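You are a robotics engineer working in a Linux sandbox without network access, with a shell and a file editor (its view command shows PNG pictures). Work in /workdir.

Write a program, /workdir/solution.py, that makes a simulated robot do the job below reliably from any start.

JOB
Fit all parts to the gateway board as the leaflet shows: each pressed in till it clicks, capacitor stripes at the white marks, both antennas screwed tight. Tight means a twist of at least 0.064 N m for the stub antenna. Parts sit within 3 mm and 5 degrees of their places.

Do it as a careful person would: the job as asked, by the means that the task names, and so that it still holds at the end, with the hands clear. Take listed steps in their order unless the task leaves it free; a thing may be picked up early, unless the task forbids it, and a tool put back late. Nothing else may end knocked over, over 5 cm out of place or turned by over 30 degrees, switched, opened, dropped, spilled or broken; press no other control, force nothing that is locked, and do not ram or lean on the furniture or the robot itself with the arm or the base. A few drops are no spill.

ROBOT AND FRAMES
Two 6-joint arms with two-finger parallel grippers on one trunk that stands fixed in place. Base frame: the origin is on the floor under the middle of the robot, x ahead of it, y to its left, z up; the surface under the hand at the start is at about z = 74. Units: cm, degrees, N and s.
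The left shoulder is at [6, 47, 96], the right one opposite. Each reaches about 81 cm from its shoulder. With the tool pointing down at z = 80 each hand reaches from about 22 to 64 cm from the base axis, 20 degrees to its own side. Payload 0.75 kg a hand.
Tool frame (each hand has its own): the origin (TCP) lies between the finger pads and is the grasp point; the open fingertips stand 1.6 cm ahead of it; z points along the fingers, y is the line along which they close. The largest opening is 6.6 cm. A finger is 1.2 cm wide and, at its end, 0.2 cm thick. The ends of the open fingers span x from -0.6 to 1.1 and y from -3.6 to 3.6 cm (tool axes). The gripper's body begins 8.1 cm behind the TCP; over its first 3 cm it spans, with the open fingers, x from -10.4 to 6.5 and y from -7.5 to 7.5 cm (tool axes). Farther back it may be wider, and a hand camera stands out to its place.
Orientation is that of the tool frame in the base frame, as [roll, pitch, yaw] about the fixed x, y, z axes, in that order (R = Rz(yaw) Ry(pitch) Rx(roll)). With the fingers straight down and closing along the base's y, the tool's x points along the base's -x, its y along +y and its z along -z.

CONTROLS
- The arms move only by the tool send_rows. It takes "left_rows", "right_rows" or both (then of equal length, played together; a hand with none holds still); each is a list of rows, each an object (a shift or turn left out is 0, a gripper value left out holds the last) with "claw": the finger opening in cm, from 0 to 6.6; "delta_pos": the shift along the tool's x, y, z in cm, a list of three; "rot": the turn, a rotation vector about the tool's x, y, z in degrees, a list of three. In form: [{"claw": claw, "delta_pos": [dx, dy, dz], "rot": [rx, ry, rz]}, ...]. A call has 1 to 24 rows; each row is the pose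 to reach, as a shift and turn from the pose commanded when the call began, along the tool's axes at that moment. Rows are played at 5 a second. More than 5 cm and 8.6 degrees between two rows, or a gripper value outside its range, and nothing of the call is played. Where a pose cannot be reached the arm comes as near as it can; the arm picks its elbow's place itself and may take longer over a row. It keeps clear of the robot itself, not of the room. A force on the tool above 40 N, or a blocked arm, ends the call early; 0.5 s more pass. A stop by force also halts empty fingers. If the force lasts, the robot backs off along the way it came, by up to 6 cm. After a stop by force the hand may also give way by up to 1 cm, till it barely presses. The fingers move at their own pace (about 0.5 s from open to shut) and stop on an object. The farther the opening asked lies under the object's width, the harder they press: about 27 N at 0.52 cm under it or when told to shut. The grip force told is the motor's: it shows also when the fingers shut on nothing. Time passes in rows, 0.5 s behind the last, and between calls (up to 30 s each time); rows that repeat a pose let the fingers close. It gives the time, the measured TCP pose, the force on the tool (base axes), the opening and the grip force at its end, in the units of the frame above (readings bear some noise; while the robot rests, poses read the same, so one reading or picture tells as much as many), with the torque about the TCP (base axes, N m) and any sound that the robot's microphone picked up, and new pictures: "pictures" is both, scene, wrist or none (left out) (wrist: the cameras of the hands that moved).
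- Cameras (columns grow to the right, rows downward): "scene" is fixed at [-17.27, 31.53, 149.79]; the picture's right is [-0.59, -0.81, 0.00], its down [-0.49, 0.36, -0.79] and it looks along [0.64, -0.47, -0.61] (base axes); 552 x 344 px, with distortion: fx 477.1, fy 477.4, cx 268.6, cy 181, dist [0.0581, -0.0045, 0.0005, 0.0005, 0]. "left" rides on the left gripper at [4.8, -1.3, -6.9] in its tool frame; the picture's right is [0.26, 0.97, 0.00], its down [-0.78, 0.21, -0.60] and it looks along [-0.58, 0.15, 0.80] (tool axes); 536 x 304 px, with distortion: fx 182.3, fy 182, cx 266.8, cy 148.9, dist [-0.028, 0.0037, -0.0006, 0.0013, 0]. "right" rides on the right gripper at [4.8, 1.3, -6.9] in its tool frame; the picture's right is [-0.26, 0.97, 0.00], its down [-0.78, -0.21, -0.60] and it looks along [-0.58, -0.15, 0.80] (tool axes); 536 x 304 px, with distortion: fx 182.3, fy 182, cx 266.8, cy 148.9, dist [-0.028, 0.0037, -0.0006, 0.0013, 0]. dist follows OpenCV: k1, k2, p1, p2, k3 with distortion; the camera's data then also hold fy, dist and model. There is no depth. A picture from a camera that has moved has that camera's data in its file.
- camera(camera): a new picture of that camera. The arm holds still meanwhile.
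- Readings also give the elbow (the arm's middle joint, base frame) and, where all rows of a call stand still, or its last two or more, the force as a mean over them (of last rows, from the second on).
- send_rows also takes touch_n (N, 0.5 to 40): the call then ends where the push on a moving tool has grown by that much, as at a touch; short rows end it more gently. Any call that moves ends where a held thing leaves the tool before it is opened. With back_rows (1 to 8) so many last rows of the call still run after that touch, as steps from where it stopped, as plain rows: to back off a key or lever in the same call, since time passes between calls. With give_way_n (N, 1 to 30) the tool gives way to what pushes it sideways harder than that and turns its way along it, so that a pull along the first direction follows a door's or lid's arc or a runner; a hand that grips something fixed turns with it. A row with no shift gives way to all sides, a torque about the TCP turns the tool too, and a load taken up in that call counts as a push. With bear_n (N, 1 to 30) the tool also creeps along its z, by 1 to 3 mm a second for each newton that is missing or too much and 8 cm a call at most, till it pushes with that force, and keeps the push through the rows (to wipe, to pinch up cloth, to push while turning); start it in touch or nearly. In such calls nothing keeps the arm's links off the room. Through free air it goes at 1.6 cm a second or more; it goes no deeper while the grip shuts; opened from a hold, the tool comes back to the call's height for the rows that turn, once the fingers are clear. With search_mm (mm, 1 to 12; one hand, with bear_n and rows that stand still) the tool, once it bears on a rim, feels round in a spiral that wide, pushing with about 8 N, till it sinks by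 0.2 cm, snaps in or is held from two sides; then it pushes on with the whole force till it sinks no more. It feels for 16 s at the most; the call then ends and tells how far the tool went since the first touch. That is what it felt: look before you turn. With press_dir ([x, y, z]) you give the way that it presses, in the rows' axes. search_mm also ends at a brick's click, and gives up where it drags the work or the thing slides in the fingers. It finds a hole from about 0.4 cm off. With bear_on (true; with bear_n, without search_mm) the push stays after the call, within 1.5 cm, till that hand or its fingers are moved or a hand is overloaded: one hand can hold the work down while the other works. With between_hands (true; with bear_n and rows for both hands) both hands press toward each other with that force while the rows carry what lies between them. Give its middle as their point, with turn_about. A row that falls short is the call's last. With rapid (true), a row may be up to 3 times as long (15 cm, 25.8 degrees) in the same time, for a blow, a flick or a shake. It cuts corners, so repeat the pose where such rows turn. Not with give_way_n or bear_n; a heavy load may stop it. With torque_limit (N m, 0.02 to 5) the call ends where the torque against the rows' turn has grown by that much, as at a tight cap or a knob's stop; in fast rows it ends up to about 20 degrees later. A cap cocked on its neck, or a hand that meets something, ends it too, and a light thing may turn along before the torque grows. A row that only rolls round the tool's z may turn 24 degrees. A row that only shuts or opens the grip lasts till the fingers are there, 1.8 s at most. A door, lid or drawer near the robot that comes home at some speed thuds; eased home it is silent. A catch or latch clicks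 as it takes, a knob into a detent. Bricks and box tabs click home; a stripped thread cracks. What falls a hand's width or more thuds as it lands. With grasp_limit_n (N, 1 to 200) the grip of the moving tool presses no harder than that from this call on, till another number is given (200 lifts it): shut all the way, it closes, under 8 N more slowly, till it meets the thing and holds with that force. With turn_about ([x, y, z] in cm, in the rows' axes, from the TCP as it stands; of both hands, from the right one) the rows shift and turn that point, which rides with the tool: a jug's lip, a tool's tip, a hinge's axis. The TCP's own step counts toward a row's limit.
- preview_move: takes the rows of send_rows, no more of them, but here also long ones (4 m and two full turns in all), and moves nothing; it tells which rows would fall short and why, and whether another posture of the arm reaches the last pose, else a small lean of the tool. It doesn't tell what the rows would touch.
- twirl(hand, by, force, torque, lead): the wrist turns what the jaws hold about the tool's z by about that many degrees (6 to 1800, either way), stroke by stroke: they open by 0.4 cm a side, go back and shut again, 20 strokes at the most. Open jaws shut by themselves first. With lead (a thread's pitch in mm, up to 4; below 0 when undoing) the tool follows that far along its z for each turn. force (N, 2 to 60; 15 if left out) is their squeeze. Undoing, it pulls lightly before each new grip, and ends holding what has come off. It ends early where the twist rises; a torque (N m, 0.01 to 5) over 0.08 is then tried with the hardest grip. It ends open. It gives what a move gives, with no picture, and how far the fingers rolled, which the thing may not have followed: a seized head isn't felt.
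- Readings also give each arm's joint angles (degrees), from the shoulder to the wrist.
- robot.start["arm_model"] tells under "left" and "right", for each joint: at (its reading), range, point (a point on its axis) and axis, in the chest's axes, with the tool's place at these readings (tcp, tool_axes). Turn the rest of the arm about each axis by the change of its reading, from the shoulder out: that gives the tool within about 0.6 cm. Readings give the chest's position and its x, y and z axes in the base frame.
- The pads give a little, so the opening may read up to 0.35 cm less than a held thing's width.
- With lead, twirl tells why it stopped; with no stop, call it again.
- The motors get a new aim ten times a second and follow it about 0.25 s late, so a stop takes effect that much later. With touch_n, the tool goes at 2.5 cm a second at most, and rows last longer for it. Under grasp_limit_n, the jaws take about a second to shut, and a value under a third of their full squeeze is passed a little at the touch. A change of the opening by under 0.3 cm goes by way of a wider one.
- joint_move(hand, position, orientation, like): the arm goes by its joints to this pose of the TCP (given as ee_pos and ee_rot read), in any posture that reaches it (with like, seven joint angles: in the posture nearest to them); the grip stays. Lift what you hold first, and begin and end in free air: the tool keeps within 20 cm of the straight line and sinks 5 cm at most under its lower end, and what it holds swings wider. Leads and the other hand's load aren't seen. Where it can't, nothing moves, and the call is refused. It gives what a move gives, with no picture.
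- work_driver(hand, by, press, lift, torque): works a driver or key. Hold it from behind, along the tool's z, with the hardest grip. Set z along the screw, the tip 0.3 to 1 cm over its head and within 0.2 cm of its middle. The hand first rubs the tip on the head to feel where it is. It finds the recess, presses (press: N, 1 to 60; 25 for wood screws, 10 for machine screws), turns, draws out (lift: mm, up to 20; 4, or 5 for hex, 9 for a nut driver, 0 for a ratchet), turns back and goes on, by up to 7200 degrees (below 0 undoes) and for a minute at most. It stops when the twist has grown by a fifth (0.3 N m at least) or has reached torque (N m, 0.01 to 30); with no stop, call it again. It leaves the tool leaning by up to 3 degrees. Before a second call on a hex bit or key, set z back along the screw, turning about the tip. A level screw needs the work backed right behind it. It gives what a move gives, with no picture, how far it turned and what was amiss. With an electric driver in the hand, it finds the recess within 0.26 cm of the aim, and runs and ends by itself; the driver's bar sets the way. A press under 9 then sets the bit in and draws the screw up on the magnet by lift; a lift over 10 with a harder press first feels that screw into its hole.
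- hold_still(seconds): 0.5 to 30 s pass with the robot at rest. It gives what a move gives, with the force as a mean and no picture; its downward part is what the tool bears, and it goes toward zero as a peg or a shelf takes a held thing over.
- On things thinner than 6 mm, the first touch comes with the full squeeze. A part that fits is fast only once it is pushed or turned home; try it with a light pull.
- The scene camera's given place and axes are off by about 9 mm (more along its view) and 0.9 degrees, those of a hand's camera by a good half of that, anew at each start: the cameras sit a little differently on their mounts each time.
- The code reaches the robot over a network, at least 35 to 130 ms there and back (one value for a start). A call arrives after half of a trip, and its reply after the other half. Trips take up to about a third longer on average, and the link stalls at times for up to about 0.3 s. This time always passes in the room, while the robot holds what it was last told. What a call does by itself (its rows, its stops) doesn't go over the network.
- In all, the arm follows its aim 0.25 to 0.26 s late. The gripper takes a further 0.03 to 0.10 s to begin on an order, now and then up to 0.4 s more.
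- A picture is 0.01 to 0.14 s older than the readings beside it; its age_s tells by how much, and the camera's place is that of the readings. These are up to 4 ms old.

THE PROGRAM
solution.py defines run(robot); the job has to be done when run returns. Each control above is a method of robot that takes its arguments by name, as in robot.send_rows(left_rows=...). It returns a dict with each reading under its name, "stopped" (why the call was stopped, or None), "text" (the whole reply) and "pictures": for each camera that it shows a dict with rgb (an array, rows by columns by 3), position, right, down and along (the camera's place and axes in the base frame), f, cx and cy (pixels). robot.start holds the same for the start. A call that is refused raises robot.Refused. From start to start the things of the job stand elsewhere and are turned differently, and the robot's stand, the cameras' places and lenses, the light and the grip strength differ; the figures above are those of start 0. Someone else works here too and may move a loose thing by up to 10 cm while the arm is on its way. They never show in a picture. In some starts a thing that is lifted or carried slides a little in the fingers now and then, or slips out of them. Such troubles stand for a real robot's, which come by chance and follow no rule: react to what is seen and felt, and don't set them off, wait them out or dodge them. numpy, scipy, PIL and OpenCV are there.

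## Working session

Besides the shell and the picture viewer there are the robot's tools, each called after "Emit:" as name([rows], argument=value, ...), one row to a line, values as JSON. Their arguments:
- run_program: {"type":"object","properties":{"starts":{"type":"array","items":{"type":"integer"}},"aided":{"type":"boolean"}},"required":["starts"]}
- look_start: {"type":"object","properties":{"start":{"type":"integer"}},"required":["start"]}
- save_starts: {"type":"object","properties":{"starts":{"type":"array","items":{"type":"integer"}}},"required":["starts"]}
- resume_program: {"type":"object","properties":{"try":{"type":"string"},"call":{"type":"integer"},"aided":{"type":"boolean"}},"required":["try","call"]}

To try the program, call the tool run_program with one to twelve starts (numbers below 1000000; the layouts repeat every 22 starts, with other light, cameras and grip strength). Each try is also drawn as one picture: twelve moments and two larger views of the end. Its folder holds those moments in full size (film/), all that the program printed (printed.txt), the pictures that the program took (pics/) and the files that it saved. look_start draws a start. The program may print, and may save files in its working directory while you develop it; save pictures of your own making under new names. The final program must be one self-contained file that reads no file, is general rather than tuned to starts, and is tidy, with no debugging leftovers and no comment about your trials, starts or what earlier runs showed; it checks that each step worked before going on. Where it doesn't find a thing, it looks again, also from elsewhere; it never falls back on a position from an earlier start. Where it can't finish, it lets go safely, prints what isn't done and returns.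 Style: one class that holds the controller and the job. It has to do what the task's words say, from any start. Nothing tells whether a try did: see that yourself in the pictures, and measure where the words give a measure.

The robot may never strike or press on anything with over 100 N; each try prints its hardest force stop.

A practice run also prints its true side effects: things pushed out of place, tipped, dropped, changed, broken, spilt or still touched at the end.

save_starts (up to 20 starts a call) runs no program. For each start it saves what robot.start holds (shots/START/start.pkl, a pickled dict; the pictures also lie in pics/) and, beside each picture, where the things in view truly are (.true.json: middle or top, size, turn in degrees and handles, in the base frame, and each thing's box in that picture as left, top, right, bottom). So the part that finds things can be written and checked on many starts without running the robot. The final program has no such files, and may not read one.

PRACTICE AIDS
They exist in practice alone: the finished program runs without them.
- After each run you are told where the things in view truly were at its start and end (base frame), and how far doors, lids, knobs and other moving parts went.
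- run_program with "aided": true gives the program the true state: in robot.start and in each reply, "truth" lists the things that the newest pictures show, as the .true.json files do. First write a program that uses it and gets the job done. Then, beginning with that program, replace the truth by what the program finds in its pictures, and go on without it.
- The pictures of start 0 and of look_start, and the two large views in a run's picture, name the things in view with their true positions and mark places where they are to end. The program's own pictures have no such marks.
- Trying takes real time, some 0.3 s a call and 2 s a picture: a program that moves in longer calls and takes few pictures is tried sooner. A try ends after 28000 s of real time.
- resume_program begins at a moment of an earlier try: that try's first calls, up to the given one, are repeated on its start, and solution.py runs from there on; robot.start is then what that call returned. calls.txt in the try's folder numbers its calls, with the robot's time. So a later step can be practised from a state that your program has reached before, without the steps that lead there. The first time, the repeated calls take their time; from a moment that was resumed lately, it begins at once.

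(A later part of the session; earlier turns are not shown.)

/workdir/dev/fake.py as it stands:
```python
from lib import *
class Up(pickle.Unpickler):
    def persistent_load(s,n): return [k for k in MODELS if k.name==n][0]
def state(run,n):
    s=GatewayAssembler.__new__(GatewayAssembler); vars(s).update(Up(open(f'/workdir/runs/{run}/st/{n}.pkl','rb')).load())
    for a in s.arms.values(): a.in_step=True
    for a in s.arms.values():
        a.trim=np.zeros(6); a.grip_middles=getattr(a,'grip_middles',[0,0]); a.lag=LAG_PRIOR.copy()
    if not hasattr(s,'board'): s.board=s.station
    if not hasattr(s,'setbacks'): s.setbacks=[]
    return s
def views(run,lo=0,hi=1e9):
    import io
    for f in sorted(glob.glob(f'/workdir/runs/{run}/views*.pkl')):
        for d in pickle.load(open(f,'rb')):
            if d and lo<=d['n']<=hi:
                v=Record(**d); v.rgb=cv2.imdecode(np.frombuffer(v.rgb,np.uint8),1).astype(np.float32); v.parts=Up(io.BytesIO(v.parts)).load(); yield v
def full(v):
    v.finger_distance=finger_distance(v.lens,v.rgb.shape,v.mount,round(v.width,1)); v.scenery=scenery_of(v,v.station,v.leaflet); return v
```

```bash
cd /workdir; sed -n 1,110p src/n_calibrate.py; cat dev/sm2.sh dev/cl.sh; cat dev/x7.py; cat dev/dbg.py
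```

```text
    # ------------------------------------------------------------ pictures and calibration

    def view_of(self, hand):
        """The hand camera's picture in the last reply."""
        arm, picture = self.arms[hand], self.reply["pictures"][hand]
        view = Record(hand=hand, rgb=picture["rgb"].astype(np.float32), lens=lens_of(picture), q=arm.q.copy(),
                      width=arm.width)
        self.place_view(view)
        return view

    def place_view(self, view):
        """Gives a view its camera pose and finger mask by the present calibration."""
        arm = self.arms[view.hand]
        view.tool = self.tool_at(view.hand, view.q)
        view.camera = view.tool @ arm.mount
        key = (round(view.width, 1), len(arm.mount_fits))
        if key not in arm.masks:
            arm.masks[key] = finger_distance(view.lens, view.rgb.shape, arm.mount, key[0])
        view.finger_distance = arm.masks[key]
        view.gains = (MAT_COLOUR / np.median(arm.mat_colours or [MAT_COLOUR], 0)).astype(np.float32)
        view.scenery = scenery_of(view, self.station, self.leaflet)
        bench = view.rgb[::4, ::4][(view.scenery[::4, ::4] == 0) & (view.finger_distance[::4, ::4] > 5)]
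        mat = bench[(bench[:, 2] > 1.15 * bench[:, 0]) & (bench[:, 1] > 1.05 * bench[:, 0])]
        if len(mat) > 500:
            arm.mat_colours.append(np.median(mat, 0) / np.median(mat[:, 1]))

    def viewpoint(self, hands, target, distances, dislike, ignore=None):
        """The hand and joint readings that best show a point; dislike rates sight lines and joint readings."""
        options = []
        for hand in hands:
            arm = self.arms[hand]
            for rank, distance in enumerate(distances):
                tools = pose(target - ATTITUDES @ (arm.mount[:3, 3] + distance * SIGHT[hand]), ATTITUDES)
                q, room = self.posture(hand, tools)
                tools, q, room = tools[room > 0], q[room > 0], room[room > 0]
                cost = (dislike(tools[:, :3, :3] @ SIGHT[hand], q) + 8 * rank + 0.04 * np.abs(q - arm.q).sum(1)
                        + np.maximum(8 - room, 0))
                options += zip(cost, [hand] * len(q), q, tools)
        options.sort(key=lambda option: option[0])
        obstacles = self.obstacles()
        screens = [(o.body, o.place) for o in self.obstacles(ignore) if np.linalg.norm(
            np.clip(target, o.low, o.high) - target) < 8]
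        for _, hand, q, tool in options[:250]:
            eye = (tool @ self.arms[hand].mount)[:3, 3]
            if (clearance(tool[None], *self.hand_points(hand, OPEN), obstacles, 1.2)[0] >= 1.2
                    and nearest_entry(screens, eye, (target - eye)[None])[0] > 0.97):
                return hand, q
        raise Trouble("no hand can look there")

    def look_from(self, hand, q):
        self.use(hand)
        view = self.travel(hand, q, look=self.arms[hand].claw == OPEN)
        return view or self.rest(hand, OPEN, look=True)

    def scene_view(self):
        picture = self.robot.camera(camera="scene")["pictures"]["scene"]
        axes = np.c_[picture["right"], picture["down"], picture["along"]]
        return Record(rgb=picture["rgb"].astype(np.float32), lens=lens_of(picture),
                      camera=pose(picture["position"], axes))

    def locate_station(self):
        """Finds the board, its trays and the leaflet roughly, with the arms out of the way."""
        for hand in HANDS:
            self.swing(hand, PARKED)
        view = self.scene_view()
        self.station, value = max((find_station(view, self.rng) for _ in range(2)), key=lambda found: found[1])
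        if value < 0.55:
            raise Trouble("the board is not in sight")
        mat = apply(inverse(view.camera) @ self.station, grid((-12, 13), range(-44, 45, 4), TABLE_LEVEL))
        view.rgb *= balance(np.median(sample(view.rgb, project(view.lens, mat)), 0))
        self.leaflet = max((find_leaflet(view, self.station, self.rng) for _ in range(2)), key=lambda f: f[1])[0]

    def calibrate_arm(self, hand, targets):
        """Looks at the station in many postures of the wrist, and fits the arm's model to what it sees."""
        arm = self.arms[hand]
        tried = [np.full(6, 999.0)]

        def dislike(sights, q):
            apart = np.linalg.norm((q[:, None] - tried) * [1, 1, 1, 1, 1, 0.4], axis=2).min(1)
            return np.maximum(slant(sights) - (40 if arm.board_fits else 20), 0) - 0.5 * np.minimum(apart, 80)

        for target in targets:
            known = len(arm.board_fits)
            distances = (17, 21, 25, 30, 36) if known > 1 else (26, 31, 36)
            _, q = self.viewpoint([hand], apply(self.station, target), distances, dislike)
            tried.append(q)
            view = self.look_from(hand, q)
            if len(arm.mount_fits) < 2:
                self.learn_mount(view)
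            spread = (2, 2, 1, 3, 3, 4) if known == 0 else (1, 1, 0.7, 2, 2, 2.5) if known < 3 else (0.3,) * 3 + (0.7,) * 3
            self.learn_board(view, spread)
        if len(arm.board_fits) < 3 or not arm.mount_fits:
            raise Trouble("the %s arm could not be calibrated" % hand)

    def sweep(self, spots, distance):
        """Takes pictures from this distance until all these spots of the bench have been seen."""
        views = []
        spots = spots[np.argsort(spots[:, 1] + 0.3 * spots[:, 0])]
        while len(spots):
            near = np.linalg.norm((spots - spots[0]) * [1, 0.6, 1], axis=1) < 0.55 * distance
            spin = self.rng.uniform(0, 6, 2)

            def dislike(sights, q):
                return 0.6 * np.abs(slant(sights) - 20) + sights[:, :2] @ spin

            try:
                view = self.look_from(*self.viewpoint(HANDS, spots[near].mean(0), distance + np.array([0, 4, 8]), dislike))
            except (Trouble, self.robot.Refused):
                spots = spots[~near]
                continue
#!/bin/bash
# one-line-per-run digest: order of events
for r in "$@"; do echo "== $r"; python3 - /workdir/runs/$r/log.txt <<'PY'
import sys,re
n=0; out=[]; spots=0
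for l in open(sys.argv[1]):
    m=re.match(r'  #(\d+) t(\S+) (\S+)',l)
    if m:
        n=int(m[1]); t=m[2]; spots+=m[3].startswith('dip/touch_down')
        if 'pop' in l: out.append(f'POP@{n}')
        if 'thud' in l: out.append(f'thud@{n}')
        if 'crack' in l: out.append(f'CRACK@{n}')
    elif l.startswith('TROUBLE'): out.append(f'\n  !{n} {l[8:70].strip()};')
    elif l.startswith('PRESS_HOME'): out.append(f"{''.join(w[:3] for w in l.split(' off')[0].split()[1:3] if w not in('True','False'))}@{n}{'' if spots<2 else 'x%d'%spots}{'' if 'True' in l else '(NO CLICK)'}"); spots=0
    elif l.startswith('PRESS_TOP'): out.append(l.strip()[:50]); spots=0
    elif l.startswith('PLAN_SNATCH'): out.append('snatch' if 'NONE' not in l else 'nosnatch')
    elif l.startswith('SEARCH'): out.append(f'search@{n}')
    elif l.startswith('PLAN_STROKES'): out.append('screw'+l.split("'")[3][0])
    elif l.startswith(('Traceback','real')) or 'Error' in l: out.append(l.strip()[:90])
print(' '.join(out),'END',n,t)
PY
done
#!/bin/bash
# cl.sh RUN from to: the calls' log
awk -v a=$2 -v b=$3 '/^  #/{n=substr($1,2)+0} n>=a&&n<=b' /workdir/runs/$1/log.txt | sed -E 's/np.float64//g; s/  */ /g; s/-0\. /0 /g; s/\. / /g; s/\.\]/]/g; s/\[ /[/g; s/ t[0-9.]+ / /; s/array//; s/\([0-9.]+s\)//' | cut -c1-${4:-170}
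TIME_LIMIT=3200
class Enough(Exception): pass
BAD=[]
def note(s,t):
    log('TROUBLE',t); BAD.append(2 if 'does not go' in str(t) else 0.3 if 'has been moved' in str(t) else 1)
    if sum(BAD)>11.5: raise Enough()
GatewayAssembler.note=note
def run(robot):
    s=GatewayAssembler(Spy(robot))
    try: s.work()
    except Enough: print('ENOUGH')
    except Exception: log(traceback.format_exc()); print('CRASH')
    dump(s)
# ---- development harness
import pickle,time,sys,traceback,io,os
np.set_printoptions(precision=2,suppress=True,linewidth=200)
LOGF=open('log.txt','w'); VIEWS=[]; CALLS=[]; T0=time.time(); BASE=[0]; LIMIT=[2400]
def log(*a): print(*a,file=LOGF,flush=True)
def extra(text): return ' | '.join(l for l in text.split('\n') if not l.startswith(('left_','right_','chest','clock','left joints','right joints','truth')))[:300]
class Spy:
    def __init__(s,r): s._r=r; s.start=r.start; s.Refused=r.Refused; s.truth=r.start.get('truth')
    def __getattr__(s,name):
        f=getattr(s._r,name)
        def g(**k):
            r=f(**k)
            if r.get('truth'): s.truth=r['truth']
            CALLS.append((name,k,{a:b for a,b in r.items() if a not in('pictures','truth')}))
            return r
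        return g
class Pk(pickle.Pickler):
    def persistent_id(s,o): return o.name if isinstance(o,Record) and any(o is k for k in MODELS) else None
class Up(pickle.Unpickler):
    def persistent_load(s,n): return [k for k in MODELS if k.name==n][0]
def dumps(o): b=io.BytesIO(); Pk(b).dump(o); return b.getvalue()
def state(s):
    d={k:v for k,v in vars(s).items() if k not in('robot','reply') and not callable(v)}
    d['arms']={h:Record(**{**vars(a),'masks':{}}) for h,a in s.arms.items()}; return d
def ncall(): return len(CALLS)+BASE[0]
def checkpoint(s,note=''):
    os.makedirs('st',exist_ok=True); open(f'st/{ncall()}.pkl','wb').write(dumps(state(s))); log('CHECKPOINT',ncall(),note,'cpu',round(time.process_time()))
def restore(s,path):
    vars(s).update(Up(open(path,'rb')).load()); BASE[0]=int(os.path.basename(path)[:-4]); s.take(s.robot.start)
def rel(s,T): return inverse(s.station)@T
def hook(A):
    take=A.take; vo=A.view_of
    def t(s,r):
        take(s,r)
        if CALLS:
            n,k,_=CALLS[-1]; h=k.get('hand') or ('left' if 'left_rows' in k else 'right'); a=s.arms[h]; T=s.tool(h)
            if a.held: T=T@a.held.in_hand
            if s.station is not None: T=inverse(s.station)@T
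            o={x:y for x,y in k.items() if x not in('hand','left_rows','right_rows','position','orientation','like','pictures')}
            fr=sys._getframe(1); who=[]
            while fr and len(who)<4:
                if fr.f_code.co_name not in('send','t','w','follow','moved','refit','adv'): who.append(fr.f_code.co_name)
                fr=fr.f_back
            log(f"  #{ncall()} t{r['clock']} {who[0]}/{who[1] if len(who)>1 else ''} {h[0]}{'*' if a.held else ''}",T[:3,3],'rv' if a.held else 'z',turn_vector(T[:3,:3]).round(1) if a.held else T[:3,2],'F',a.force.round(0),'w',a.width,r[h+'_finger_force'],o or '',extra(r['text']))
        return r
    def v(s,h):
        w=vo(s,h); a=s.arms[h]; VIEWS.append(dict(n=ncall(),hand=h,rgb=cv2.imencode('.png',w.rgb.astype(np.uint8))[1].tobytes(),tool=w.tool,camera=w.camera,lens=w.lens,q=w.q,width=w.width,truth=s.reply.get('truth'),tag='/'.join(f.name for f in traceback.extract_stack()[-2:-9:-1] if f.name not in('send','follow','w','adv')),gains=w.gains,station=s.station,leaflet=s.leaflet,mount=a.mount,parts=dumps(s.parts)))
        if len(VIEWS)%50==0: flush_views()
        return w
    A.take=t; A.view_of=v
    def wrap(name,show):
        f=getattr(A,name,None)
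        if f is None: return
        def w(s,*a,**k):
            t0=time.process_time(); r=f(s,*a,**k); log(name.upper(),show(s,r,*a),'(%.1fs)'%(time.process_time()-t0)); return r
        setattr(A,name,w)
    pd=lambda s,p:f"{p.kind.name} {middle_of(p.kind,p.place).round(1)} up{p.place[2,:3]} m{p.match:.2f}{' ex' if p.examined else ''}{'' if p.flat else ' lean'}"
    wrap('perceive',lambda s,r,*a:'; '.join(pd(s,p) for p in r))
    wrap('plan',lambda s,c,p,*a:pd(s,p)+(' NONE' if c is None else f" -> {c.hand} {c.socket} more{c.more} slant {slant((p.place@c.hold)[:3,2]):.0f}>{slant((c.goal@c.hold)[:3,2]):.0f} w{c.width:.2f}+{c.opening-c.width:.1f} tip{apply(c.hold,FINGERTIP)} y{c.hold[:3,1]} camup {(p.place@c.hold)[2,0]:.1f}>{(c.goal@c.hold)[2,0]:.1f}"))
    wrap('sight_socket',lambda s,r,p,c,v:f"seat {rel(s,r[0])[:3,3]} fix {difference(r[0],s.goal_of(p,c))[:3]} part-seat {difference(s.place_of(p),r[0])}")
    rh=A.refit_held
    def refit(s,h,view,*a,**k):
        p=s.arms[h].held; b=p.in_hand; r=rh(s,h,view,*a,**k); L=pose(p.kind.height/2*EZ); log('REFIT %d'%r,difference(p.in_hand@L,b@L),getattr(p,'stripe','')); return r
    A.refit_held=refit
    def note(s,t): log('TROUBLE',t)
    A.note=note
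    ad=A.advance
    def adv(s,p,*a):
        checkpoint(s,pd(s,p)+' t%d'%s.reply['clock'])
        return ad(s,p,*a)
    A.advance=adv
    wrap('feel_in',lambda s,r,p,h,m,seat,d:f"{p.kind.name} {r[1]} off {difference(s.place_of(p),seat)} depth {d:.2f}")
    wrap('press_home',lambda s,r,p,h,seat:f"{p.kind.name} {r} off {difference(s.place_of(p),seat)}")
    wrap('plan_snatch',lambda s,c,p:pd(s,p)+(' NONE' if c is None else f" {c.hand} cost {c.cost:.1f} slant {slant((p.place@c.hold)[:3,2]):.0f} y{c.hold[:3,1]} w{c.width:.1f} o{c.opening:.1f}"))
    wrap('stroke',lambda s,r,*a:([round(100*t) for t in r[0]],r[1]))
    wrap('plan_strokes',lambda s,k,p:(checkpoint(s,'strokes'),p.socket,k.hand,round(slant(k.hold[:3,2])),np.ptp(k.angles),k.width)[1:])
    wrap('press_top',lambda s,r,p:(p.kind.name,p.fast,s.sounds))
    wrap('stands_in',lambda s,r,*a:r)
    wrap('search',lambda s,r,*a:a[1:])
hook(GatewayAssembler)
def flush_views():
    i=(len(VIEWS)-1)//50; pickle.dump(VIEWS[i*50:],open(f'views{i:02d}.pkl','wb'))
    if len(VIEWS)%50==0:
        for d in VIEWS: d.clear()
def dump(s):
    if len(VIEWS)%50: flush_views()
    pickle.dump(CALLS,open('calls.pkl','wb')); checkpoint(s,'end')
    log('real',time.time()-T0,'cpu',time.process_time(),'mem',__import__('resource').getrusage(0).ru_maxrss//1000); print('t',s.reply['clock'],'seated',len(s.seated()))
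```

```bash
cd /workdir; cat src/b_parts.py; sed -n 110,173p src/n_calibrate.py; dev/sm2.sh 027_start{1,3,10,11,13,14,15,16,17,18} | cut -c1-260
```

```text
# ---------------------------------------------------------------- the parts
# Each part's frame has the station's axes when the part is seated, and its origin at the part's lowest end.

# Clouds of each material's colours in (warmth, tint, lightness): the middle, and the spread's triangular root.
COLOURS = (
    ("mat", (-22, -1, 53), (3.6, 0.4, 2.3, -8.1, -0.3, 16.2)),
    ("mat", (-23, -1, 89), (2.9, 0.0, 1.5, 2.2, -1.6, 15.7)),
    ("mat", (-18, -2, 126), (3.9, 0.0, 1.2, 9.4, -1.4, 10.1)),
    ("tray", (21, 17, 45), (6.9, 2.9, 2.7, -1.7, 5.5, 23.1)),
    ("tray", (19, 16, 92), (3.6, 0.8, 1.8, -8.5, -6.1, 15.0)),
    ("tray", (11, 10, 134), (4.2, 2.4, 1.9, -8.8, -4.7, 9.5)),
    ("orange", (57, 6, 54), (15.1, -2.4, 3.8, 2.9, -4.1, 20.6)),
    ("orange", (58, -8, 108), (20.2, -4.0, 5.6, -15.5, -8.3, 8.8)),
    ("red", (65, 41, 53), (15.1, 6.4, 2.9, 4.5, -12.9, 21.6)),
    ("blue", (-60, -4, 82), (10.7, 1.0, 4.5, 14.8, -23.7, 13.5)),
    ("navy", (-41, 12, 58), (10.7, 0.5, 3.9, 1.3, -6.4, 28.9)),
    ("green", (-10, -34, 39), (7.2, -0.7, 8.4, -2.5, -15.4, 24.5)),
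    ("green", (-3, -32, 108), (4.2, 2.9, 10.7, 5.2, 13.6, 13.0)),
    ("white", (2, 1, 111), (3.0, 0.1, 1.4, -1.7, 0.5, 14.0)),
    ("white", (2, 0, 142), (2.7, 0.3, 1.2, -1.1, -1.8, 12.2)),
    ("black", (-2, 3, -1), (6.1, 1.5, 2.2, -0.3, 5.6, 27.8)),
    ("gold", (32, -11, 73), (11.6, -2.3, 2.9, -3.8, -10.6, 38.8)),
    ("purple", (-12, 38, 58), (8.0, 0.0, 11.0, 0.0, 0.0, 30.0)))
MAT_COLOUR = np.array([0.85, 1.0, 1.12])
PLAIN = list(dict.fromkeys(name for name, _, _ in COLOURS))
# How much a colour speaks for a material, where that is not the usual: for its own colour and against all others.
LIKENESS = {
    "white": dict(navy=-1), "black": dict(green=-0.6), "green": dict(black=-0.2, gold=0.3), "purple": dict(navy=0.3),
    "navy": dict(blue=0.3, black=0, purple=0.3, white=-0.5), "blue": dict(navy=0.3, white=0), "red": dict(white=0, orange=0),
    "orange": dict(gold=0.3, red=0.3, white=-0.2), "gold": dict(white=0.2, black=0.1, green=0.3, orange=0, mat=-0.4, tray=-0.4),
    "pale": dict(white=1, mat=-0.3, tray=-0.3, navy=-1), "mirror": dict(white=0.2, mat=0, tray=0, navy=-0.7),
    "disc": dict(white=0.8, mat=0.2, tray=0.2, gold=0.5, black=0.2, navy=-1), "fin": dict(black=1, mat=-0.4, tray=-0.4),
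    "shade": dict(black=0.4, gold=0.3, orange=0.1, mat=-0.1, tray=-0.1), "print": dict(white=1, black=0.5),
    "hole": dict(green=0.8, gold=1.2, black=1.5), "screw": dict(green=0.8, white=1.5, gold=1, black=1, mat=0.5, tray=0.5),
    "pin": dict(white=1, mat=0, tray=0, navy=0, black=0, green=0)}
MATERIALS = list(dict.fromkeys(PLAIN + list(LIKENESS)))
EVIDENCE = np.array([[LIKENESS.get(material, {}).get(seen, 1 if seen == material else -1 if k < 2 else -0.4)
                      for material in MATERIALS] + [0] for k, seen in enumerate(PLAIN)], np.float32)
# Details that show as small dark (-1) or bright (1) spots, and how much that counts.
SPOTS = {"print": (-1, 1.0), "hole": (-1, 0.7), "screw": (1, 0.7), "pin": (1, 3.0)}


def even_directions(count):
    height, around = 1 - (2 * np.arange(count) + 1) / count, np.arange(count) * np.pi * (3 - np.sqrt(5))
    return np.c_[np.sqrt(1 - height ** 2)[:, None] * np.c_[np.cos(around), np.sin(around)], height]


DIRECTIONS = even_directions(150)


def first_piece(pieces, origin, rays):
    """The number of the piece that each ray meets first (-1 for none), and after how many ray lengths."""
    depths = np.array([entry(piece, origin, rays) for piece in pieces])
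    return np.where(np.isfinite(depths.min(0)), depths.argmin(0), -1), depths.min(0)


def surface_samples(pieces, count):
    """Points over the pieces, with the area that each stands for and the directions it is seen from."""
    rng = np.random.default_rng(0)
    sides = [np.cross(*(piece.triangles[:, i] - piece.triangles[:, 0] for i in (1, 2))) / 2 for piece in pieces]
    areas = [np.linalg.norm(side, axis=1) for side in sides]
    shares = np.array([area.sum() ** 0.75 for area in areas])
    points, normals, materials = [], [], []
    for piece, area, n in zip(pieces, areas, np.ceil(count * shares / shares.sum()).astype(int)):
        corners = piece.triangles[np.searchsorted(np.cumsum(area), (np.arange(n) + 0.5) / n * area.sum())]
        s, t = np.sqrt((np.arange(n) * 0.7549 + rng.random()) % 1), (np.arange(n) * 0.5698 + rng.random()) % 1
        spots = (np.c_[1 - s, s * (1 - t), s * t][..., None] * corners).sum(1)
        face = (spots @ piece.planes[:, :3].T + piece.planes[:, 3]).argmax(1)
        points.append(spots)
        normals.append(piece.planes[face, :3] * area.sum() / max(n, 1))
        materials += [MATERIALS.index(piece.material)] * n
    points, normals = np.concatenate(points), np.concatenate(normals)
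    seen = np.array([first_piece(pieces, 100 * d, points - 100 * d)[1] > 0.9999 for d in DIRECTIONS])
    facing = DIRECTIONS @ unit(normals).T > 0
    kept = (seen & facing).any(0)
    palette, layers = np.unique(np.array(materials)[kept], return_inverse=True)
    return Record(points=points[kept], normals=normals[kept], palette=palette, layers=layers, seen=(seen | ~facing)[:, kept])


def edge_samples(pieces):
    """Points along the pieces' edges, with their directions, the normals of the two faces and the piece's number."""
    rows = []
    for number, piece in enumerate(pieces):
        if np.sort(np.ptp(piece.vertices, axis=0))[1] > 0.2:
            for line, sides in zip(piece.lines, piece.sides):
                if np.linalg.norm(line[1] - line[0]) > 0.14:
                    rows += [(*found, piece.planes[sides, :3], number) for found in zip(*along_lines([line], 0.25))]
    return Record(**dict(zip(("points", "directions", "normals", "pieces"), map(np.array, zip(*rows)))))


def resting(corners, middle, up):
    """The pose in which a body lies on a level floor with this direction up and its middle over the origin."""
    up = unit(np.array(up, float))
    axis = unit(np.cross(up, EZ)) if abs(up[2]) < 1 else EX
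    return pose(-((corners - middle) @ up).min() * EZ, about(axis, slant(-up))) @ pose(-middle)


def model(name, sockets, colour, pieces, bulk, symmetry, ups, seat, cylinder=False):
    """A kind of part: its visible pieces, the plain bodies that enclose it and how often it repeats in a turn."""
    corners = np.concatenate([piece.vertices for piece in pieces])
    return Record(name=name, sockets=sockets, colour=colour, pieces=pieces, bulk=bulk, hull=solid(corners),
                  rests=np.array([resting(corners, bulk[0].vertices.mean(0), up) for up in ups]),
                  height=corners[:, 2].max(), area=np.sort(np.ptp(bulk[0].vertices, axis=0))[::2].prod(),
                  symmetry=about(EZ, np.arange(0, 360, 360 // symmetry)),
                  materials=np.array([MATERIALS.index(piece.material) for piece in pieces] + [-1]),
                  samples=surface_samples(pieces, 260), edges=edge_samples(pieces), seat=np.array(seat),
                  cylinder=cylinder, grasps=None)


def shield_can(name, socket, x, y):
    pieces = [block(x - 0.02, y - 0.02, (0, 1.19), "mirror"), block(x - 0.02, y - 0.02, (1.19, 1.2), "white")]
    return model(name, [socket], "white", pieces, [block(x, y, (0, 1.2))], 4 if x == y else 2, [EZ, -EZ], (0, 0, 0))


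def heat_sink():
    fins = [block(2.58, y, (0.22, 2.0), "black") for y in ((-1.22, -1.12), (1.12, 1.22))] + [block(2.5, 2.24, (0.22, 1.96), "fin")]
    return model("heat sink", ["U1", "U2"], "black", [block(2.58, 4.37, (0, 0.22), "black")] + fins,
                 [block(2.6, 2.46, (0, 2.0)), block(2.6, 4.4, (0, 0.25))], 2, [EZ, EX, -EZ], (0, 0, 0.07))


def fuse(colour, socket):
    pieces = [block(1.78, 0.38, (0.65, 1.72), colour), block(1.88, 0.48, (1.72, 1.88), colour)]
    pieces += [block(x, 0.06, (0, 0.65), "pale") for x in ((-0.72, -0.2), (0.2, 0.72))]
    return model(colour + " fuse", [socket], colour, pieces, [block(1.85, 0.5, (0.65, 1.9)), block(1.44, 0.08, (0, 0.65))], 2, [(0, 1, 0.055)], (0, 0, 0.2))


def terminal_plug(ways, socket):
    bulk = [block((-0.66, 0.69), 0.762 * ways - 0.03, (0.9, 2.49), "green"), block((-0.25, 0.65), 0.762 * ways - 0.2, (0, 0.9), "green")]
    pieces = list(bulk)
    for y in 0.762 * (np.arange(ways) - (ways - 1) / 2):
        pieces += [block((-0.67, -0.66), (y - 0.22, y + 0.22), (1.28, 1.8), "hole"),
                   rod(0.45, (2.49, 2.5), "screw", (0.1, y), 8)]
    return model("%d-way plug" % ways, [socket], "green", pieces, bulk, 1, [EZ, EX, -EX, EY, -EY, -EZ], (-0.28, 0, 0.08))


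def relay():
    pieces = [block(2.3, 1.5, (1.08, 3.35), "orange"), block(2.24, 1.44, (0.82, 1.08), "shade")]
    pieces += [block(x, (y - 0.03, y + 0.03), (0, 0.8), "shade") for x in ((-0.85, -0.3), (0.3, 0.85)) for y in (-0.4, 0.4)]
    return model("relay", ["K1", "K2", "K3"], "orange", pieces, [block(2.4, 1.6, (0.8, 3.4)), block(1.7, 0.88, (0, 0.8))], 2, [EZ, EX, EY, -EZ], (-0.05, 0, 0.18))


def capacitor():
    body = solid(np.r_[rod(2.14, (0.65, 3.52)).vertices, rod(2.04, (0.6, 3.57)).vertices], "navy")
    arc = np.radians(np.linspace(-24, 24, 4))
    stripe = solid([(-r * np.cos(a), r * np.sin(a), z) for a in arc for r in (0.86, 1.09) for z in (0.62, 3.575)], "pale")
    pieces = [body, stripe, rod(1.6, (3.57, 3.58), "disc")] + [rod(0.17, (0, 0.6), "pin", (x, 0), 5) for x in (-0.5, 0.5)]
    return model("capacitor", ["C1", "C2"], "navy", pieces, [rod(2.18, (0.6, 3.6)), block(1.15, 0.15, (0, 0.6))], 1,
                 [*about(EZ, np.arange(0, 360, 30)) @ EX, -EZ], (0, 0, -0.55), True)


def radio_card(colour, socket, key):
    pieces = [block(1.1, 3.37, (0.7, 3.49), "white"), block(0.95, 3.1, (3.49, 3.5), colour)]
    pieces += [block(0.16, y, (0, 0.7), "gold") for y in ((-1.4, key - 0.25), (key + 0.25, 1.4))]
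    pieces += [block((-0.56, -0.55), 1.9, (1.35, 2.0), "print"), block((-0.56, -0.55), 2.3, (2.35, 2.8), "print")]
    return model(colour + " radio card", [socket], "white", pieces, [block(1.16, 3.4, (0.7, 3.5)), block(0.16, 2.8, (0, 0.7))], 1, [-EX, EX, EY, -EY, -EZ], (0, 0, 0.2))


def antenna():
    pieces = [rod((1.15, 1.0), (1.0, 5.7), "black", sides=12), rod(1.4, (0, 1.0), "black", sides=12)]
    bulk = [rod(1.13, (1.3, 3.3), sides=12), pieces[1], rod(1.13, (1.0, 5.8), sides=12)]
    return model("antenna", ["ANT1", "ANT2"], "black", pieces, bulk, 12, [EZ, (1, 0, 0.05)], (0, 0, 0.5), True)


# The leaflet's steps, in order.
STEPS = ([shield_can("medium can", "SH1", 2.9, 3.7), shield_can("small can", "SH2", 2.7, 2.7),
          shield_can("long can", "SH3", 2.5, 4.9)], [heat_sink()], [fuse("red", "F1"), fuse("blue", "F2")],
         [terminal_plug(3, "J1"), terminal_plug(4, "J2"), terminal_plug(5, "J3")], [relay()], [capacitor()],
         [radio_card("orange", "M1", 0.5), radio_card("purple", "M2", -0.5)], [antenna()])
MODELS = [kind for step in STEPS for kind in step]
                continue
            views.append(view)
            rays = spots - view.camera[:3, 3]
            covered = shows(view, spots, 14) & (slant(unit(rays)) < 52) & (np.linalg.norm(rays, axis=1) < 1.5 * distance)
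            spots = spots[~covered] if covered[near].any() else spots[~near]
        return views

    def bench_spots(self):
        """A grid over the part of the bench where loose things can lie."""
        local = grid(np.arange(-30, 25, 3), np.arange(-57, 58, 3), TABLE_LEVEL + 1)
        spots = apply(self.station, local[(np.abs(local[:, :2]) > (8, 13)).any(1)])
        behind = apply(inverse(self.leaflet), spots)
        return spots[(spots[:, 0] > 21) & ((behind[:, 0] < -1) | (np.abs(behind[:, 1]) > 23))]

    def learn_mount(self, view):
        """Uses the fingers' outlines in a picture for the calibration."""
        arm = self.arms[view.hand]
        fit = measure_mount(view, MOUNT[view.hand], self.rng)
        if fit:
            arm.mount_fits.append(Record(camera=fit.camera, weight=weight_root(fit.information, (0.1,) * 3 + (0.2,) * 3)))
            self.calibrate()
        return fit

    def learn_board(self, view, spread):
        """Uses the board's print in a picture for the calibration; tells whether it was recognised."""
        self.place_view(view)
        back = inverse(self.station)
        fit = measure_board(view, back @ view.camera, spread, self.board_blockers(), self.rng)
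        if fit.found < 50 or fit.found < 0.6 * fit.tried:
            return False
        self.arms[view.hand].board_fits.append(
            Record(q=view.q, camera=fit.camera, weight=weight_root(fit.information, (0.03,) * 3 + (0.08,) * 3)))
        self.calibrate()
        self.place_view(view)
        return True

    def board_blockers(self):
        back = inverse(self.station)
        near = [(part.kind.hull, back @ self.place_of(part)) for part in self.parts]
        return [(body, np.eye(4)) for body in FIXTURES] + [b for b in near if (np.abs(b[1][:2, 3]) < (14, 20)).all()]

    def calibrate(self):
        """Fits the station's place and each arm's joint offsets, base and camera mount to all measurements."""
        def unpack(x):
            station = nudged(self.station, np.insert(x[..., :3], [2, 2, 2], 0, axis=-1))
            return station, {hand: (p[..., :6], base_pose(hand, p[..., 6:12]), nudged(MOUNT[hand], p[..., 12:]))
                             for hand, p in zip(HANDS, (x[..., 3:21], x[..., 21:]))}

        def errors(x):
            station, arms = unpack(x)
            parts = [x[:, :3] / 30, x[:, 3:] / np.tile(CALIBRATION_SPREAD, 2)]
            for hand, (offsets, base, mount) in arms.items():
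                parts += [difference(mount, fit.camera) @ fit.weight.T for fit in self.arms[hand].mount_fits]
                parts += [difference(inverse(station) @ base @ forward(hand, fit.q + offsets) @ mount, fit.camera)
                          @ fit.weight.T for fit in self.arms[hand].board_fits]
            return np.hstack(parts)

        x = least_errors(errors, np.r_[np.zeros(3), self.calibration], 5)
        station, arms = unpack(x)
        self.leaflet = station @ inverse(self.station) @ self.leaflet
        self.station, self.calibration = station, x[3:]
        for hand, arm in self.arms.items():
            arm.offsets, arm.base, arm.mount = arms[hand]

== 027_start1
smacan@69 loncan@111 medcan@149 heasin@171 
  !185 it found no way there; nothing moved; 
  !205 it found no way there; nothing moved; 
  !224 it found no way there; nothing moved; 
  !276 the heat sink has shifted in the fingers; 
  !279 it found no way there; nothing moved; 
  !282 it found no way there; nothing moved; 
  !285 it found no way there; nothing moved; thud@286 search@299 search@304 search@308 search@312 search@317 search@346 
  !358 it found no way there; nothing moved; 
  !361 it found no way there; nothing moved; 
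  !364 it found no way there; nothing moved; 
  !367 it found no way there; nothing moved; thud@368 search@374 search@380 search@411 search@424 search@430 search@433 search@438 search@464 search@499 blufus@530x2 redfus@559 
  !574 it found no way there; nothing moved; real 1984.494933128357 cpu 362.500018358 mem 260 END 574 1536.0
== 027_start3
smacan@71(NO CLICK) 
  !74 the small can has shifted in the fingers; smacan@102 loncan@125 medcan@163 heasin@183 heasin@222 redfus@243 blufus@283 5-wplu@307 
  !336 it found no way there; nothing moved; 
  !378 it found no way there; nothing moved; 
  !381 it found no way there; nothing moved; 
  !384 it found no way there; nothing moved; 
  !387 it found no way there; nothing moved; thud@388 3-wplu@415 search@422 
  !456 it found no way there; nothing moved; 
  !459 it found no way there; nothing moved; 
  !462 it found no way there; nothing moved; 
  !465 it found no way there; nothing moved; thud@466 search@474 
  !506 it found no way there; nothing moved; 
  !509 it found no way there; nothing moved; real 1386.9487640857697 cpu 156.365206153 mem 250 END 509 1114.2
== 027_start10
medcan@74 snatch 
  !88 it found no way there; nothing moved; 
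  !91 it found no way there; nothing moved; 
  !94 it found no way there; nothing moved; 
  !97 it found no way there; nothing moved; thud@98 smacan@116 nosnatch 
  !128 no way to grasp the long can; nosnatch 
  !131 no way to grasp the long can; nosnatch 
  !134 no way to grasp the long can; nosnatch 
  !137 no way to grasp the long can; nosnatch 
  !140 no way to grasp the long can; nosnatch 
  !143 no way to grasp the long can; search@145 search@150 search@155 search@197 search@230 nosnatch 
  !234 no way to grasp the long can; nosnatch 
  !237 no way to grasp the long can; real 999.9454214572906 cpu 200.175285062 mem 266 END 237 703.3
== 027_start11
loncan@71 medcan@114 smacan@136 heasin@167x2 heasin@204 
  !240 it found no way there; nothing moved; 
  !243 it found no way there; nothing moved; 
  !246 it found no way there; nothing moved; 
  !249 it found no way there; nothing moved; thud@250 redfus@274 search@289 blufus@354 5-wplu@378 3-wplu@403 4-wplu@431 rel@462x2 rel@509 rel@550 
  !590 it found no way there; nothing moved; 
  !611 it found no way there; nothing moved; cap@637 cap@674 orarad@700 
  !737 it found no way there; nothing moved; 
  !757 it found no way there; nothing moved; purrad@790 ant@813 screwl snatch snatch snatch 
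  !1027 it found no way there; nothing moved; snatch snatch snatch snatch snatch snatch 
  !1124 it found no way there; nothing moved; thud@1127 
  !1128 the left hand lost its part; search@1140 ant@1193 screwr real 3888.438063144684 cpu 364.662249048 mem 343 END 1315 2716.4
== 027_start13
smacan@75 POP@102 loncan@102(NO CLICK) PRESS_TOP ('long can', True, ['snap']) (0.4s) search@180 search@191 search@196 search@199 search@229 search@270 search@306 snatch 
  !326 the medium can is not gripped as it should be; heasin@356 heasin@381 blufus@420 search@434 search@437 search@440 redfus@475 5-wplu@544 4-wplu@571 search@579 search@587 search@588 search@590 search@591 search@593 search@595 search@598 search@601 search@6
  !697 the 3-way plug has been moved; search@702 search@740 search@779 rel@806 snatch rel@851 snatch 
  !902 it found no way there; nothing moved; 
  !905 it found no way there; nothing moved; 
  !908 it found no way there; nothing moved; 
  !911 it found no way there; nothing moved; thud@912 search@921 snatch 
  !969 it found no way there; nothing moved; 
  !972 it found no way there; nothing moved; 
  !975 it found no way there; nothing moved; 
  !978 it found no way there; nothing moved; thud@979 search@986 snatch 
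  !997 the left hand lost its part; search@1006 rel@1049 cap@1110 cap@1192x5(NO CLICK) 
  !1196 the capacitor has shifted in the fingers; real 4242.423539876938 cpu 787.598079179 mem 379 END 1205 3226.0
== 027_start14
loncan@83 smacan@105 medcan@145 heasin@169 heasin@210 snatch blufus@266 search@281 search@288 search@294 snatch redfus@363x3 5-wplu@387 3-wplu@418 search@445 4-wplu@466 rel@494 rel@532 rel@558 
  !582 the capacitor does not sit in the hand as planned; cap@613 
  !646 it found no way there; nothing moved; 
  !667 it found no way there; nothing moved; 
  !764 the capacitor does not go into C2; 
  !857 the capacitor does not go into C2; cap@883x15 
  !916 it found no way there; nothing moved; 
  !934 it found no way there; nothing moved; orarad@961 snatch 
  !1012 it found no way there; nothing moved; 
  !1015 it found no way there; nothing moved; 
  !1018 it found no way there; nothing moved; real 2873.8969995975494 cpu 227.318497814 mem 279 END 1018 2107.6
== 027_start15
smacan@78 snatch medcan@139 loncan@180 heasin@217 heasin@241 blufus@292 search@306 redfus@329 5-wplu@357 3-wplu@384 search@390 4-wplu@411 rel@432 rel@459 
  !475 it found no way there; nothing moved; rel@504 
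  !535 it found no way there; nothing moved; cap@588x2 
  !623 the capacitor is not gripped as it should be; search@630 cap@677 POP@678 PRESS_TOP ('heat sink', np.False_, []) (0.8s) PRESS_TOP ('capacitor', np.True_, []) (0.6s) PRESS_TOP ('capacitor', np.True_, []) (0.7s) 
  !728 it found no way there; nothing moved; orarad@758 
  !789 it found no way there; nothing moved; 
  !808 it found no way there; nothing moved; purrad@841 
  !843 no hand can look there; ant@866 screwr 
  !1011 no hand can look there; 
  !1011 no hand can look there; 
  !1011 no hand can look there; 
  !1011 no hand can look there; 
  !1011 no hand can look there; real 2783.9159095287323 cpu 203.329301961 mem 318 END 1011 1988.3
== 027_start16
medcan@66 POP@92 loncan@92(NO CLICK) PRESS_TOP ('long can', True, ['snap']) (0.3s) snatch 
  !115 it found no way there; nothing moved; 
  !118 it found no way there; nothing moved; 
  !121 it found no way there; nothing moved; 
  !124 it found no way there; nothing moved; thud@125 search@134 
  !188 the small can has shifted in the fingers; 
  !281 the small can does not go into SH2; smacan@352x18(NO CLICK) smacan@368(NO CLICK) smacan@385(NO CLICK) PRESS_TOP ('small can', np.True_, []) (0.4s) heasin@441 heasin@464 snatch 
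  !535 the red fuse has shifted in the fingers; 
  !560 it found no way there; nothing moved; blufus@611x3 redfus@633 5-wplu@659 3-wplu@697x2 4-wplu@752x4(NO CLICK) PRESS_TOP ('4-way plug', np.False_, []) (0.6s) 
  !780 the 4-way plug does not sit in the hand as planned; 4-wplu@851 rel@895 rel@920 rel@946 
  !991 it found no way there; nothing moved; 
  !1016 it found no way there; nothing moved; real 2488.747583627701 cpu 211.404594503 mem 303 END 1016 1932.2
== 027_start17
loncan@74 medcan@112 smacan@137 heasin@161 heasin@204 redfus@240 snatch blufus@301 5-wplu@325 3-wplu@352 4-wplu@385 rel@407 rel@428 snatch rel@487 
  !514 the capacitor does not sit in the hand as planned; cap@587x2 cap@612 POP@613 PRESS_TOP ('heat sink', np.False_, []) (0.6s) PRESS_TOP ('capacitor', np.True_, []) (0.5s) PRESS_TOP ('capacitor', np.True_, []) (0.5s) snatch orarad@714 search@722 search@724 
  !756 it found no way there; nothing moved; purrad@786 
  !788 no hand can look there; ant@812 screwr 
  !963 no hand can look there; 
  !963 no hand can look there; 
  !963 no hand can look there; 
  !963 no hand can look there; 
  !963 no hand can look there; search@967 search@971 search@977 search@980 search@985 search@989 search@995 search@998 search@1003 search@1007 search@1012 search@1019 search@1063 search@1092 
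  !1092 no hand can look there; 
  !1092 no hand can look there; 
  !1092 no hand can look there; 
  !1092 no hand can look there; real 3153.4358127117157 cpu 230.384846267 mem 323 END 1092 2270.3
== 027_start18
smacan@70 loncan@90 medcan@114 heasin@135 heasin@190x2 blufus@232 redfus@270x2(NO CLICK) 
  !274 the red fuse has shifted in the fingers; redfus@308(NO CLICK) PRESS_TOP ('red fuse', np.False_, []) (0.6s) search@339 snatch redfus@391 4-wplu@419 5-wplu@448 3-wplu@473 rel@515 
  !531 it found no way there; nothing moved; rel@567 rel@613 
  !663 it found no way there; nothing moved; 
  !763 it found no way there; nothing moved; 
  !787 it found no way there; nothing moved; 
  !790 it found no way there; nothing moved; 
  !793 it found no way there; nothing moved; 
  !796 it found no way there; nothing moved; thud@797 cap@830 search@838 search@841 search@843 search@846 search@855 search@858 search@860 search@863 search@866 search@870 search@873 search@875 search@878 search@882 search@887 search@890 search@926 search@956 
  !1074 it found no way there; nothing moved; 
  !1115 it found no way there; nothing moved; 
  !1170 it found no way there; nothing moved; 
  !1188 it found no way there; nothing moved; real 3075.212830543518 cpu 269.846781269 mem 344 END 1188 2541.9
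```

```bash
cd /workdir; grep -v '^  #' runs/027_start13/log.txt | cut -c1-330 | sed -n 1,60p; cat dev/t70.py
```

```text
PERCEIVE medium can [47.6 24.3 74.4] up[ 0. -0.  1.] m0.87; purple radio card [53.7 20.3 74.9] up[-0.98 -0.12  0.16] m0.74 lean; heat sink [ 40.  -30.7  74.9] up[-0. -0.  1.] m0.47; orange radio card [ 35.5 -39.   74.5] up[-1.    0.   -0.01] m0.76; relay [52.4 -7.1 75.2] up[ 0.  1. -0.] m0.58; 5-way plug [ 66.9 -29.3  75.2] up[0
CHECKPOINT 51 small can [ 50.3 -78.8  74.4] up[-0.   -0.01  1.  ] m1.09 t132 cpu 42
PERCEIVE small can [ 50.4 -78.8  74.5] up[0.01 0.01 1.  ] m1.46 ex (0.7s)
CHECKPOINT 54 small can [ 50.4 -78.8  74.5] up[0.01 0.01 1.  ] m1.46 ex t175 cpu 43
PLAN small can [ 50.4 -78.8  74.5] up[0.01 0.01 1.  ] m1.46 ex -> right SH2 more0 slant 11>10 w2.70+1.4 tip[ 0.12 -0.    0.48] y[-0. -1.  0.] camup 0.2>0.2 (0.6s)
REFIT 1 [-0.04 -0.01 -0.   -0.    0.12 -0.  ] 
REFIT 1 [-0.  0. -0.  0.  0.  0.] 
REFIT 1 [0. 0. 0. 0. 0. 0.] 
SIGHT_SOCKET seat [ 5.75  0.79 -0.01] fix [ 0.   -0.   -0.01] part-seat [-0.1  -0.19  0.89 -0.29  0.44 -0.07] (0.6s)
FEEL_IN small can True off [-0.06 -0.02  0.01  0.25  0.53 -0.01] depth 0.60 (0.0s)
PRESS_HOME small can True off [-0.04 -0.01 -0.1   0.34  0.43  0.03] (0.0s)
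CHECKPOINT 77 long can [ 69.5 -23.3  74.4] up[ 0.02 -0.01  1.  ] m1.04 t207 cpu 45
PERCEIVE long can [ 69.5 -23.2  74.6] up[-0.02  0.    1.  ] m1.27 ex (1.4s)
CHECKPOINT 80 long can [ 69.5 -23.2  74.6] up[-0.02  0.    1.  ] m1.27 ex t217 cpu 46
PLAN long can [ 69.5 -23.2  74.6] up[-0.02  0.    1.  ] m1.27 ex -> right SH3 more0 slant 31>30 w4.90+1.4 tip[-0.24  0.    0.6 ] y[0. 1. 0.] camup 0.5>0.5 (0.7s)
REFIT 1 [0.01 0.01 0.02 0.   0.01 0.  ] 
REFIT 1 [-0.  0. -0.  0.  0. -0.] 
REFIT 1 [ 0.  0. -0. -0.  0.  0.] 
SIGHT_SOCKET seat [ 5.74 -5.19  0.  ] fix [-0.01 -0.03  0.  ] part-seat [-0.03 -0.11  0.99 -0.43  0.23 -0.37] (0.6s)
FEEL_IN long can True off [-0.01  0.01  0.26 -0.2   0.36 -0.02] depth 0.60 (0.0s)
PRESS_HOME long can False off [ 0.04 -0.05 -0.1   0.12  0.28  1.34] (0.0s)
REFIT 1 [-0.  0. -0. -0. -0. -0.] 
STANDS_IN True (0.1s)
PRESS_TOP ('long can', True, ['snap']) (0.4s)
CHECKPOINT 116 medium can [47.6 24.3 74.4] up[ 0. -0.  1.] m0.87 t275 cpu 49
PERCEIVE medium can [47.6 24.3 74.6] up[0.   0.01 1.  ] m0.91 ex (0.8s)
CHECKPOINT 119 medium can [47.6 24.3 74.6] up[0.   0.01 1.  ] m0.91 ex t287 cpu 50
PLAN medium can [47.6 24.3 74.6] up[0.   0.01 1.  ] m0.91 ex -> left None more1 slant 0>0 w3.70+1.4 tip[0.   0.   0.48] y[0. 1. 0.] camup -0.0>0.0 (2.1s)
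REFIT 1 [-0.03  0.   -0.    0.   -0.27  0.  ] 
REFIT 1 [ 0. -0.  0.  0.  0. -0.] 
CHECKPOINT 136 medium can [25.  -1.9 74.6] up[ 0. -0.  1.] m0.91 t318 cpu 52
PERCEIVE antenna [50.  -4.7 75.3] up[1.   0.   0.05] m0.68 (1.3s)
CHECKPOINT 140 orange radio card [ 35.5 -39.   74.5] up[-1.    0.   -0.01] m0.76 t328 cpu 54
PERCEIVE orange radio card [ 35.6 -39.   74.5] up[-1.    0.   -0.01] m0.98 ex; antenna [ 49.7 -65.   76.2] up[ 0.91  0.01 -0.4 ] m0.54 lean (1.8s)
CHECKPOINT 143 purple radio card [53.7 20.3 74.9] up[-0.98 -0.12  0.16] m0.74 lean t341 cpu 56
PERCEIVE purple radio card [53.8 20.2 74.9] up[-0.98 -0.08  0.15] m0.90 ex lean (1.6s)
PERCEIVE purple radio card [53.8 20.2 74.9] up[-0.99 -0.07  0.15] m0.94 ex lean (2.2s)
PERCEIVE antenna [ 47.9 -60.8  77.4] up[0.01 0.01 1.  ] m0.28; capacitor [ 44.1 -42.8  75.5] up[0.05 0.96 0.26] m0.62 lean; antenna [48.7 -4.7 78. ] up[-0.09  0.07 -0.99] m0.69 ex lean; medium can [ 73.4 -34.5  76. ] up[0.74 0.02 0.67] m0.44 lean (27.3s)
SEARCH (False,) (30.2s)
CHECKPOINT 180 medium can [ 73.4 -34.5  76. ] up[0.74 0.02 0.67] m0.44 lean t443 cpu 90
PERCEIVE medium can [ 73.8 -30.5  75.6] up[-0.82  0.37  0.43] m0.80 lean (1.2s)
CHECKPOINT 184 medium can [ 73.8 -30.5  75.6] up[-0.82  0.37  0.43] m0.80 lean t487 cpu 91
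PERCEIVE  (1.1s)
PERCEIVE  (1.5s)
PERCEIVE  (0.0s)
SEARCH (False,) (1.9s)
PERCEIVE  (9.6s)
PERCEIVE  (1.1s)
SEARCH (False,) (11.3s)
PERCEIVE  (7.8s)
PERCEIVE  (2.1s)
SEARCH (False,) (10.2s)
PERCEIVE  (36.7s)
SEARCH (True,) (39.3s)
CHECKPOINT 229 orange radio card [ 35.6 -39.   74.5] up[-1.    0.   -0.01] m0.98 t619 cpu 155
PERCEIVE orange radio card [ 35.5 -39.   74.5] up[-1.    0.   -0.02] m1.05 ex (1.6s)
CHECKPOINT 232 purple radio card [53.8 20.2 74.9] up[-0.99 -0.07  0.15] m0.94 lean t661 cpu 157
PERCEIVE purple radio card [53.8 20.2 74.9] up[-0.98 -0.09  0.15] m0.86 ex lean (1.9s)
PERCEIVE purple radio card [53.8 20.3 74.9] up[-0.98 -0.09  0.15] m0.87 ex lean (2.6s)
PERCEIVE  (32.6s)
from fake import *
import sys
# changes in the truth over a run: t70.py RUN index,...
idx=[int(x) for x in sys.argv[2].split(',')]; last=None
names=None
for v in views(sys.argv[1],*[int(x) for x in sys.argv[3:5]]):
    T=v.truth or []
    row=[(t['name'].split()[0][:5],t['centre'],round(t['yaw']),t.get('tilt',0)) for t in T if any(k in t['name'] for k in KEYS)] if False else None
    want=[t for t in T if t['name'] in [ ['medium shield can','small shield can','long shield can','three-way terminal plug','four-way terminal plug','five-way terminal plug','plug-in relay','capacitor','blade fuse','heat sink','radio card'][i] for i in idx]]
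    row={ (t['name'],j):(t['centre'],round(t['yaw']),t.get('tilt',0)) for j,t in enumerate(want) for j in [sum(u['name']==t['name'] for u in want[:j])]}
    last=last or {}
    ch={k:x for k,x in row.items() if last.get(k)!=x}
    if ch: print(v.n,v.tag.split('/')[1],' '.join(f"{k[0][:5]}{k[1]} {x[0]} {x[1]} t{x[2]}" for k,x in ch.items()))
    last.update(row)
```

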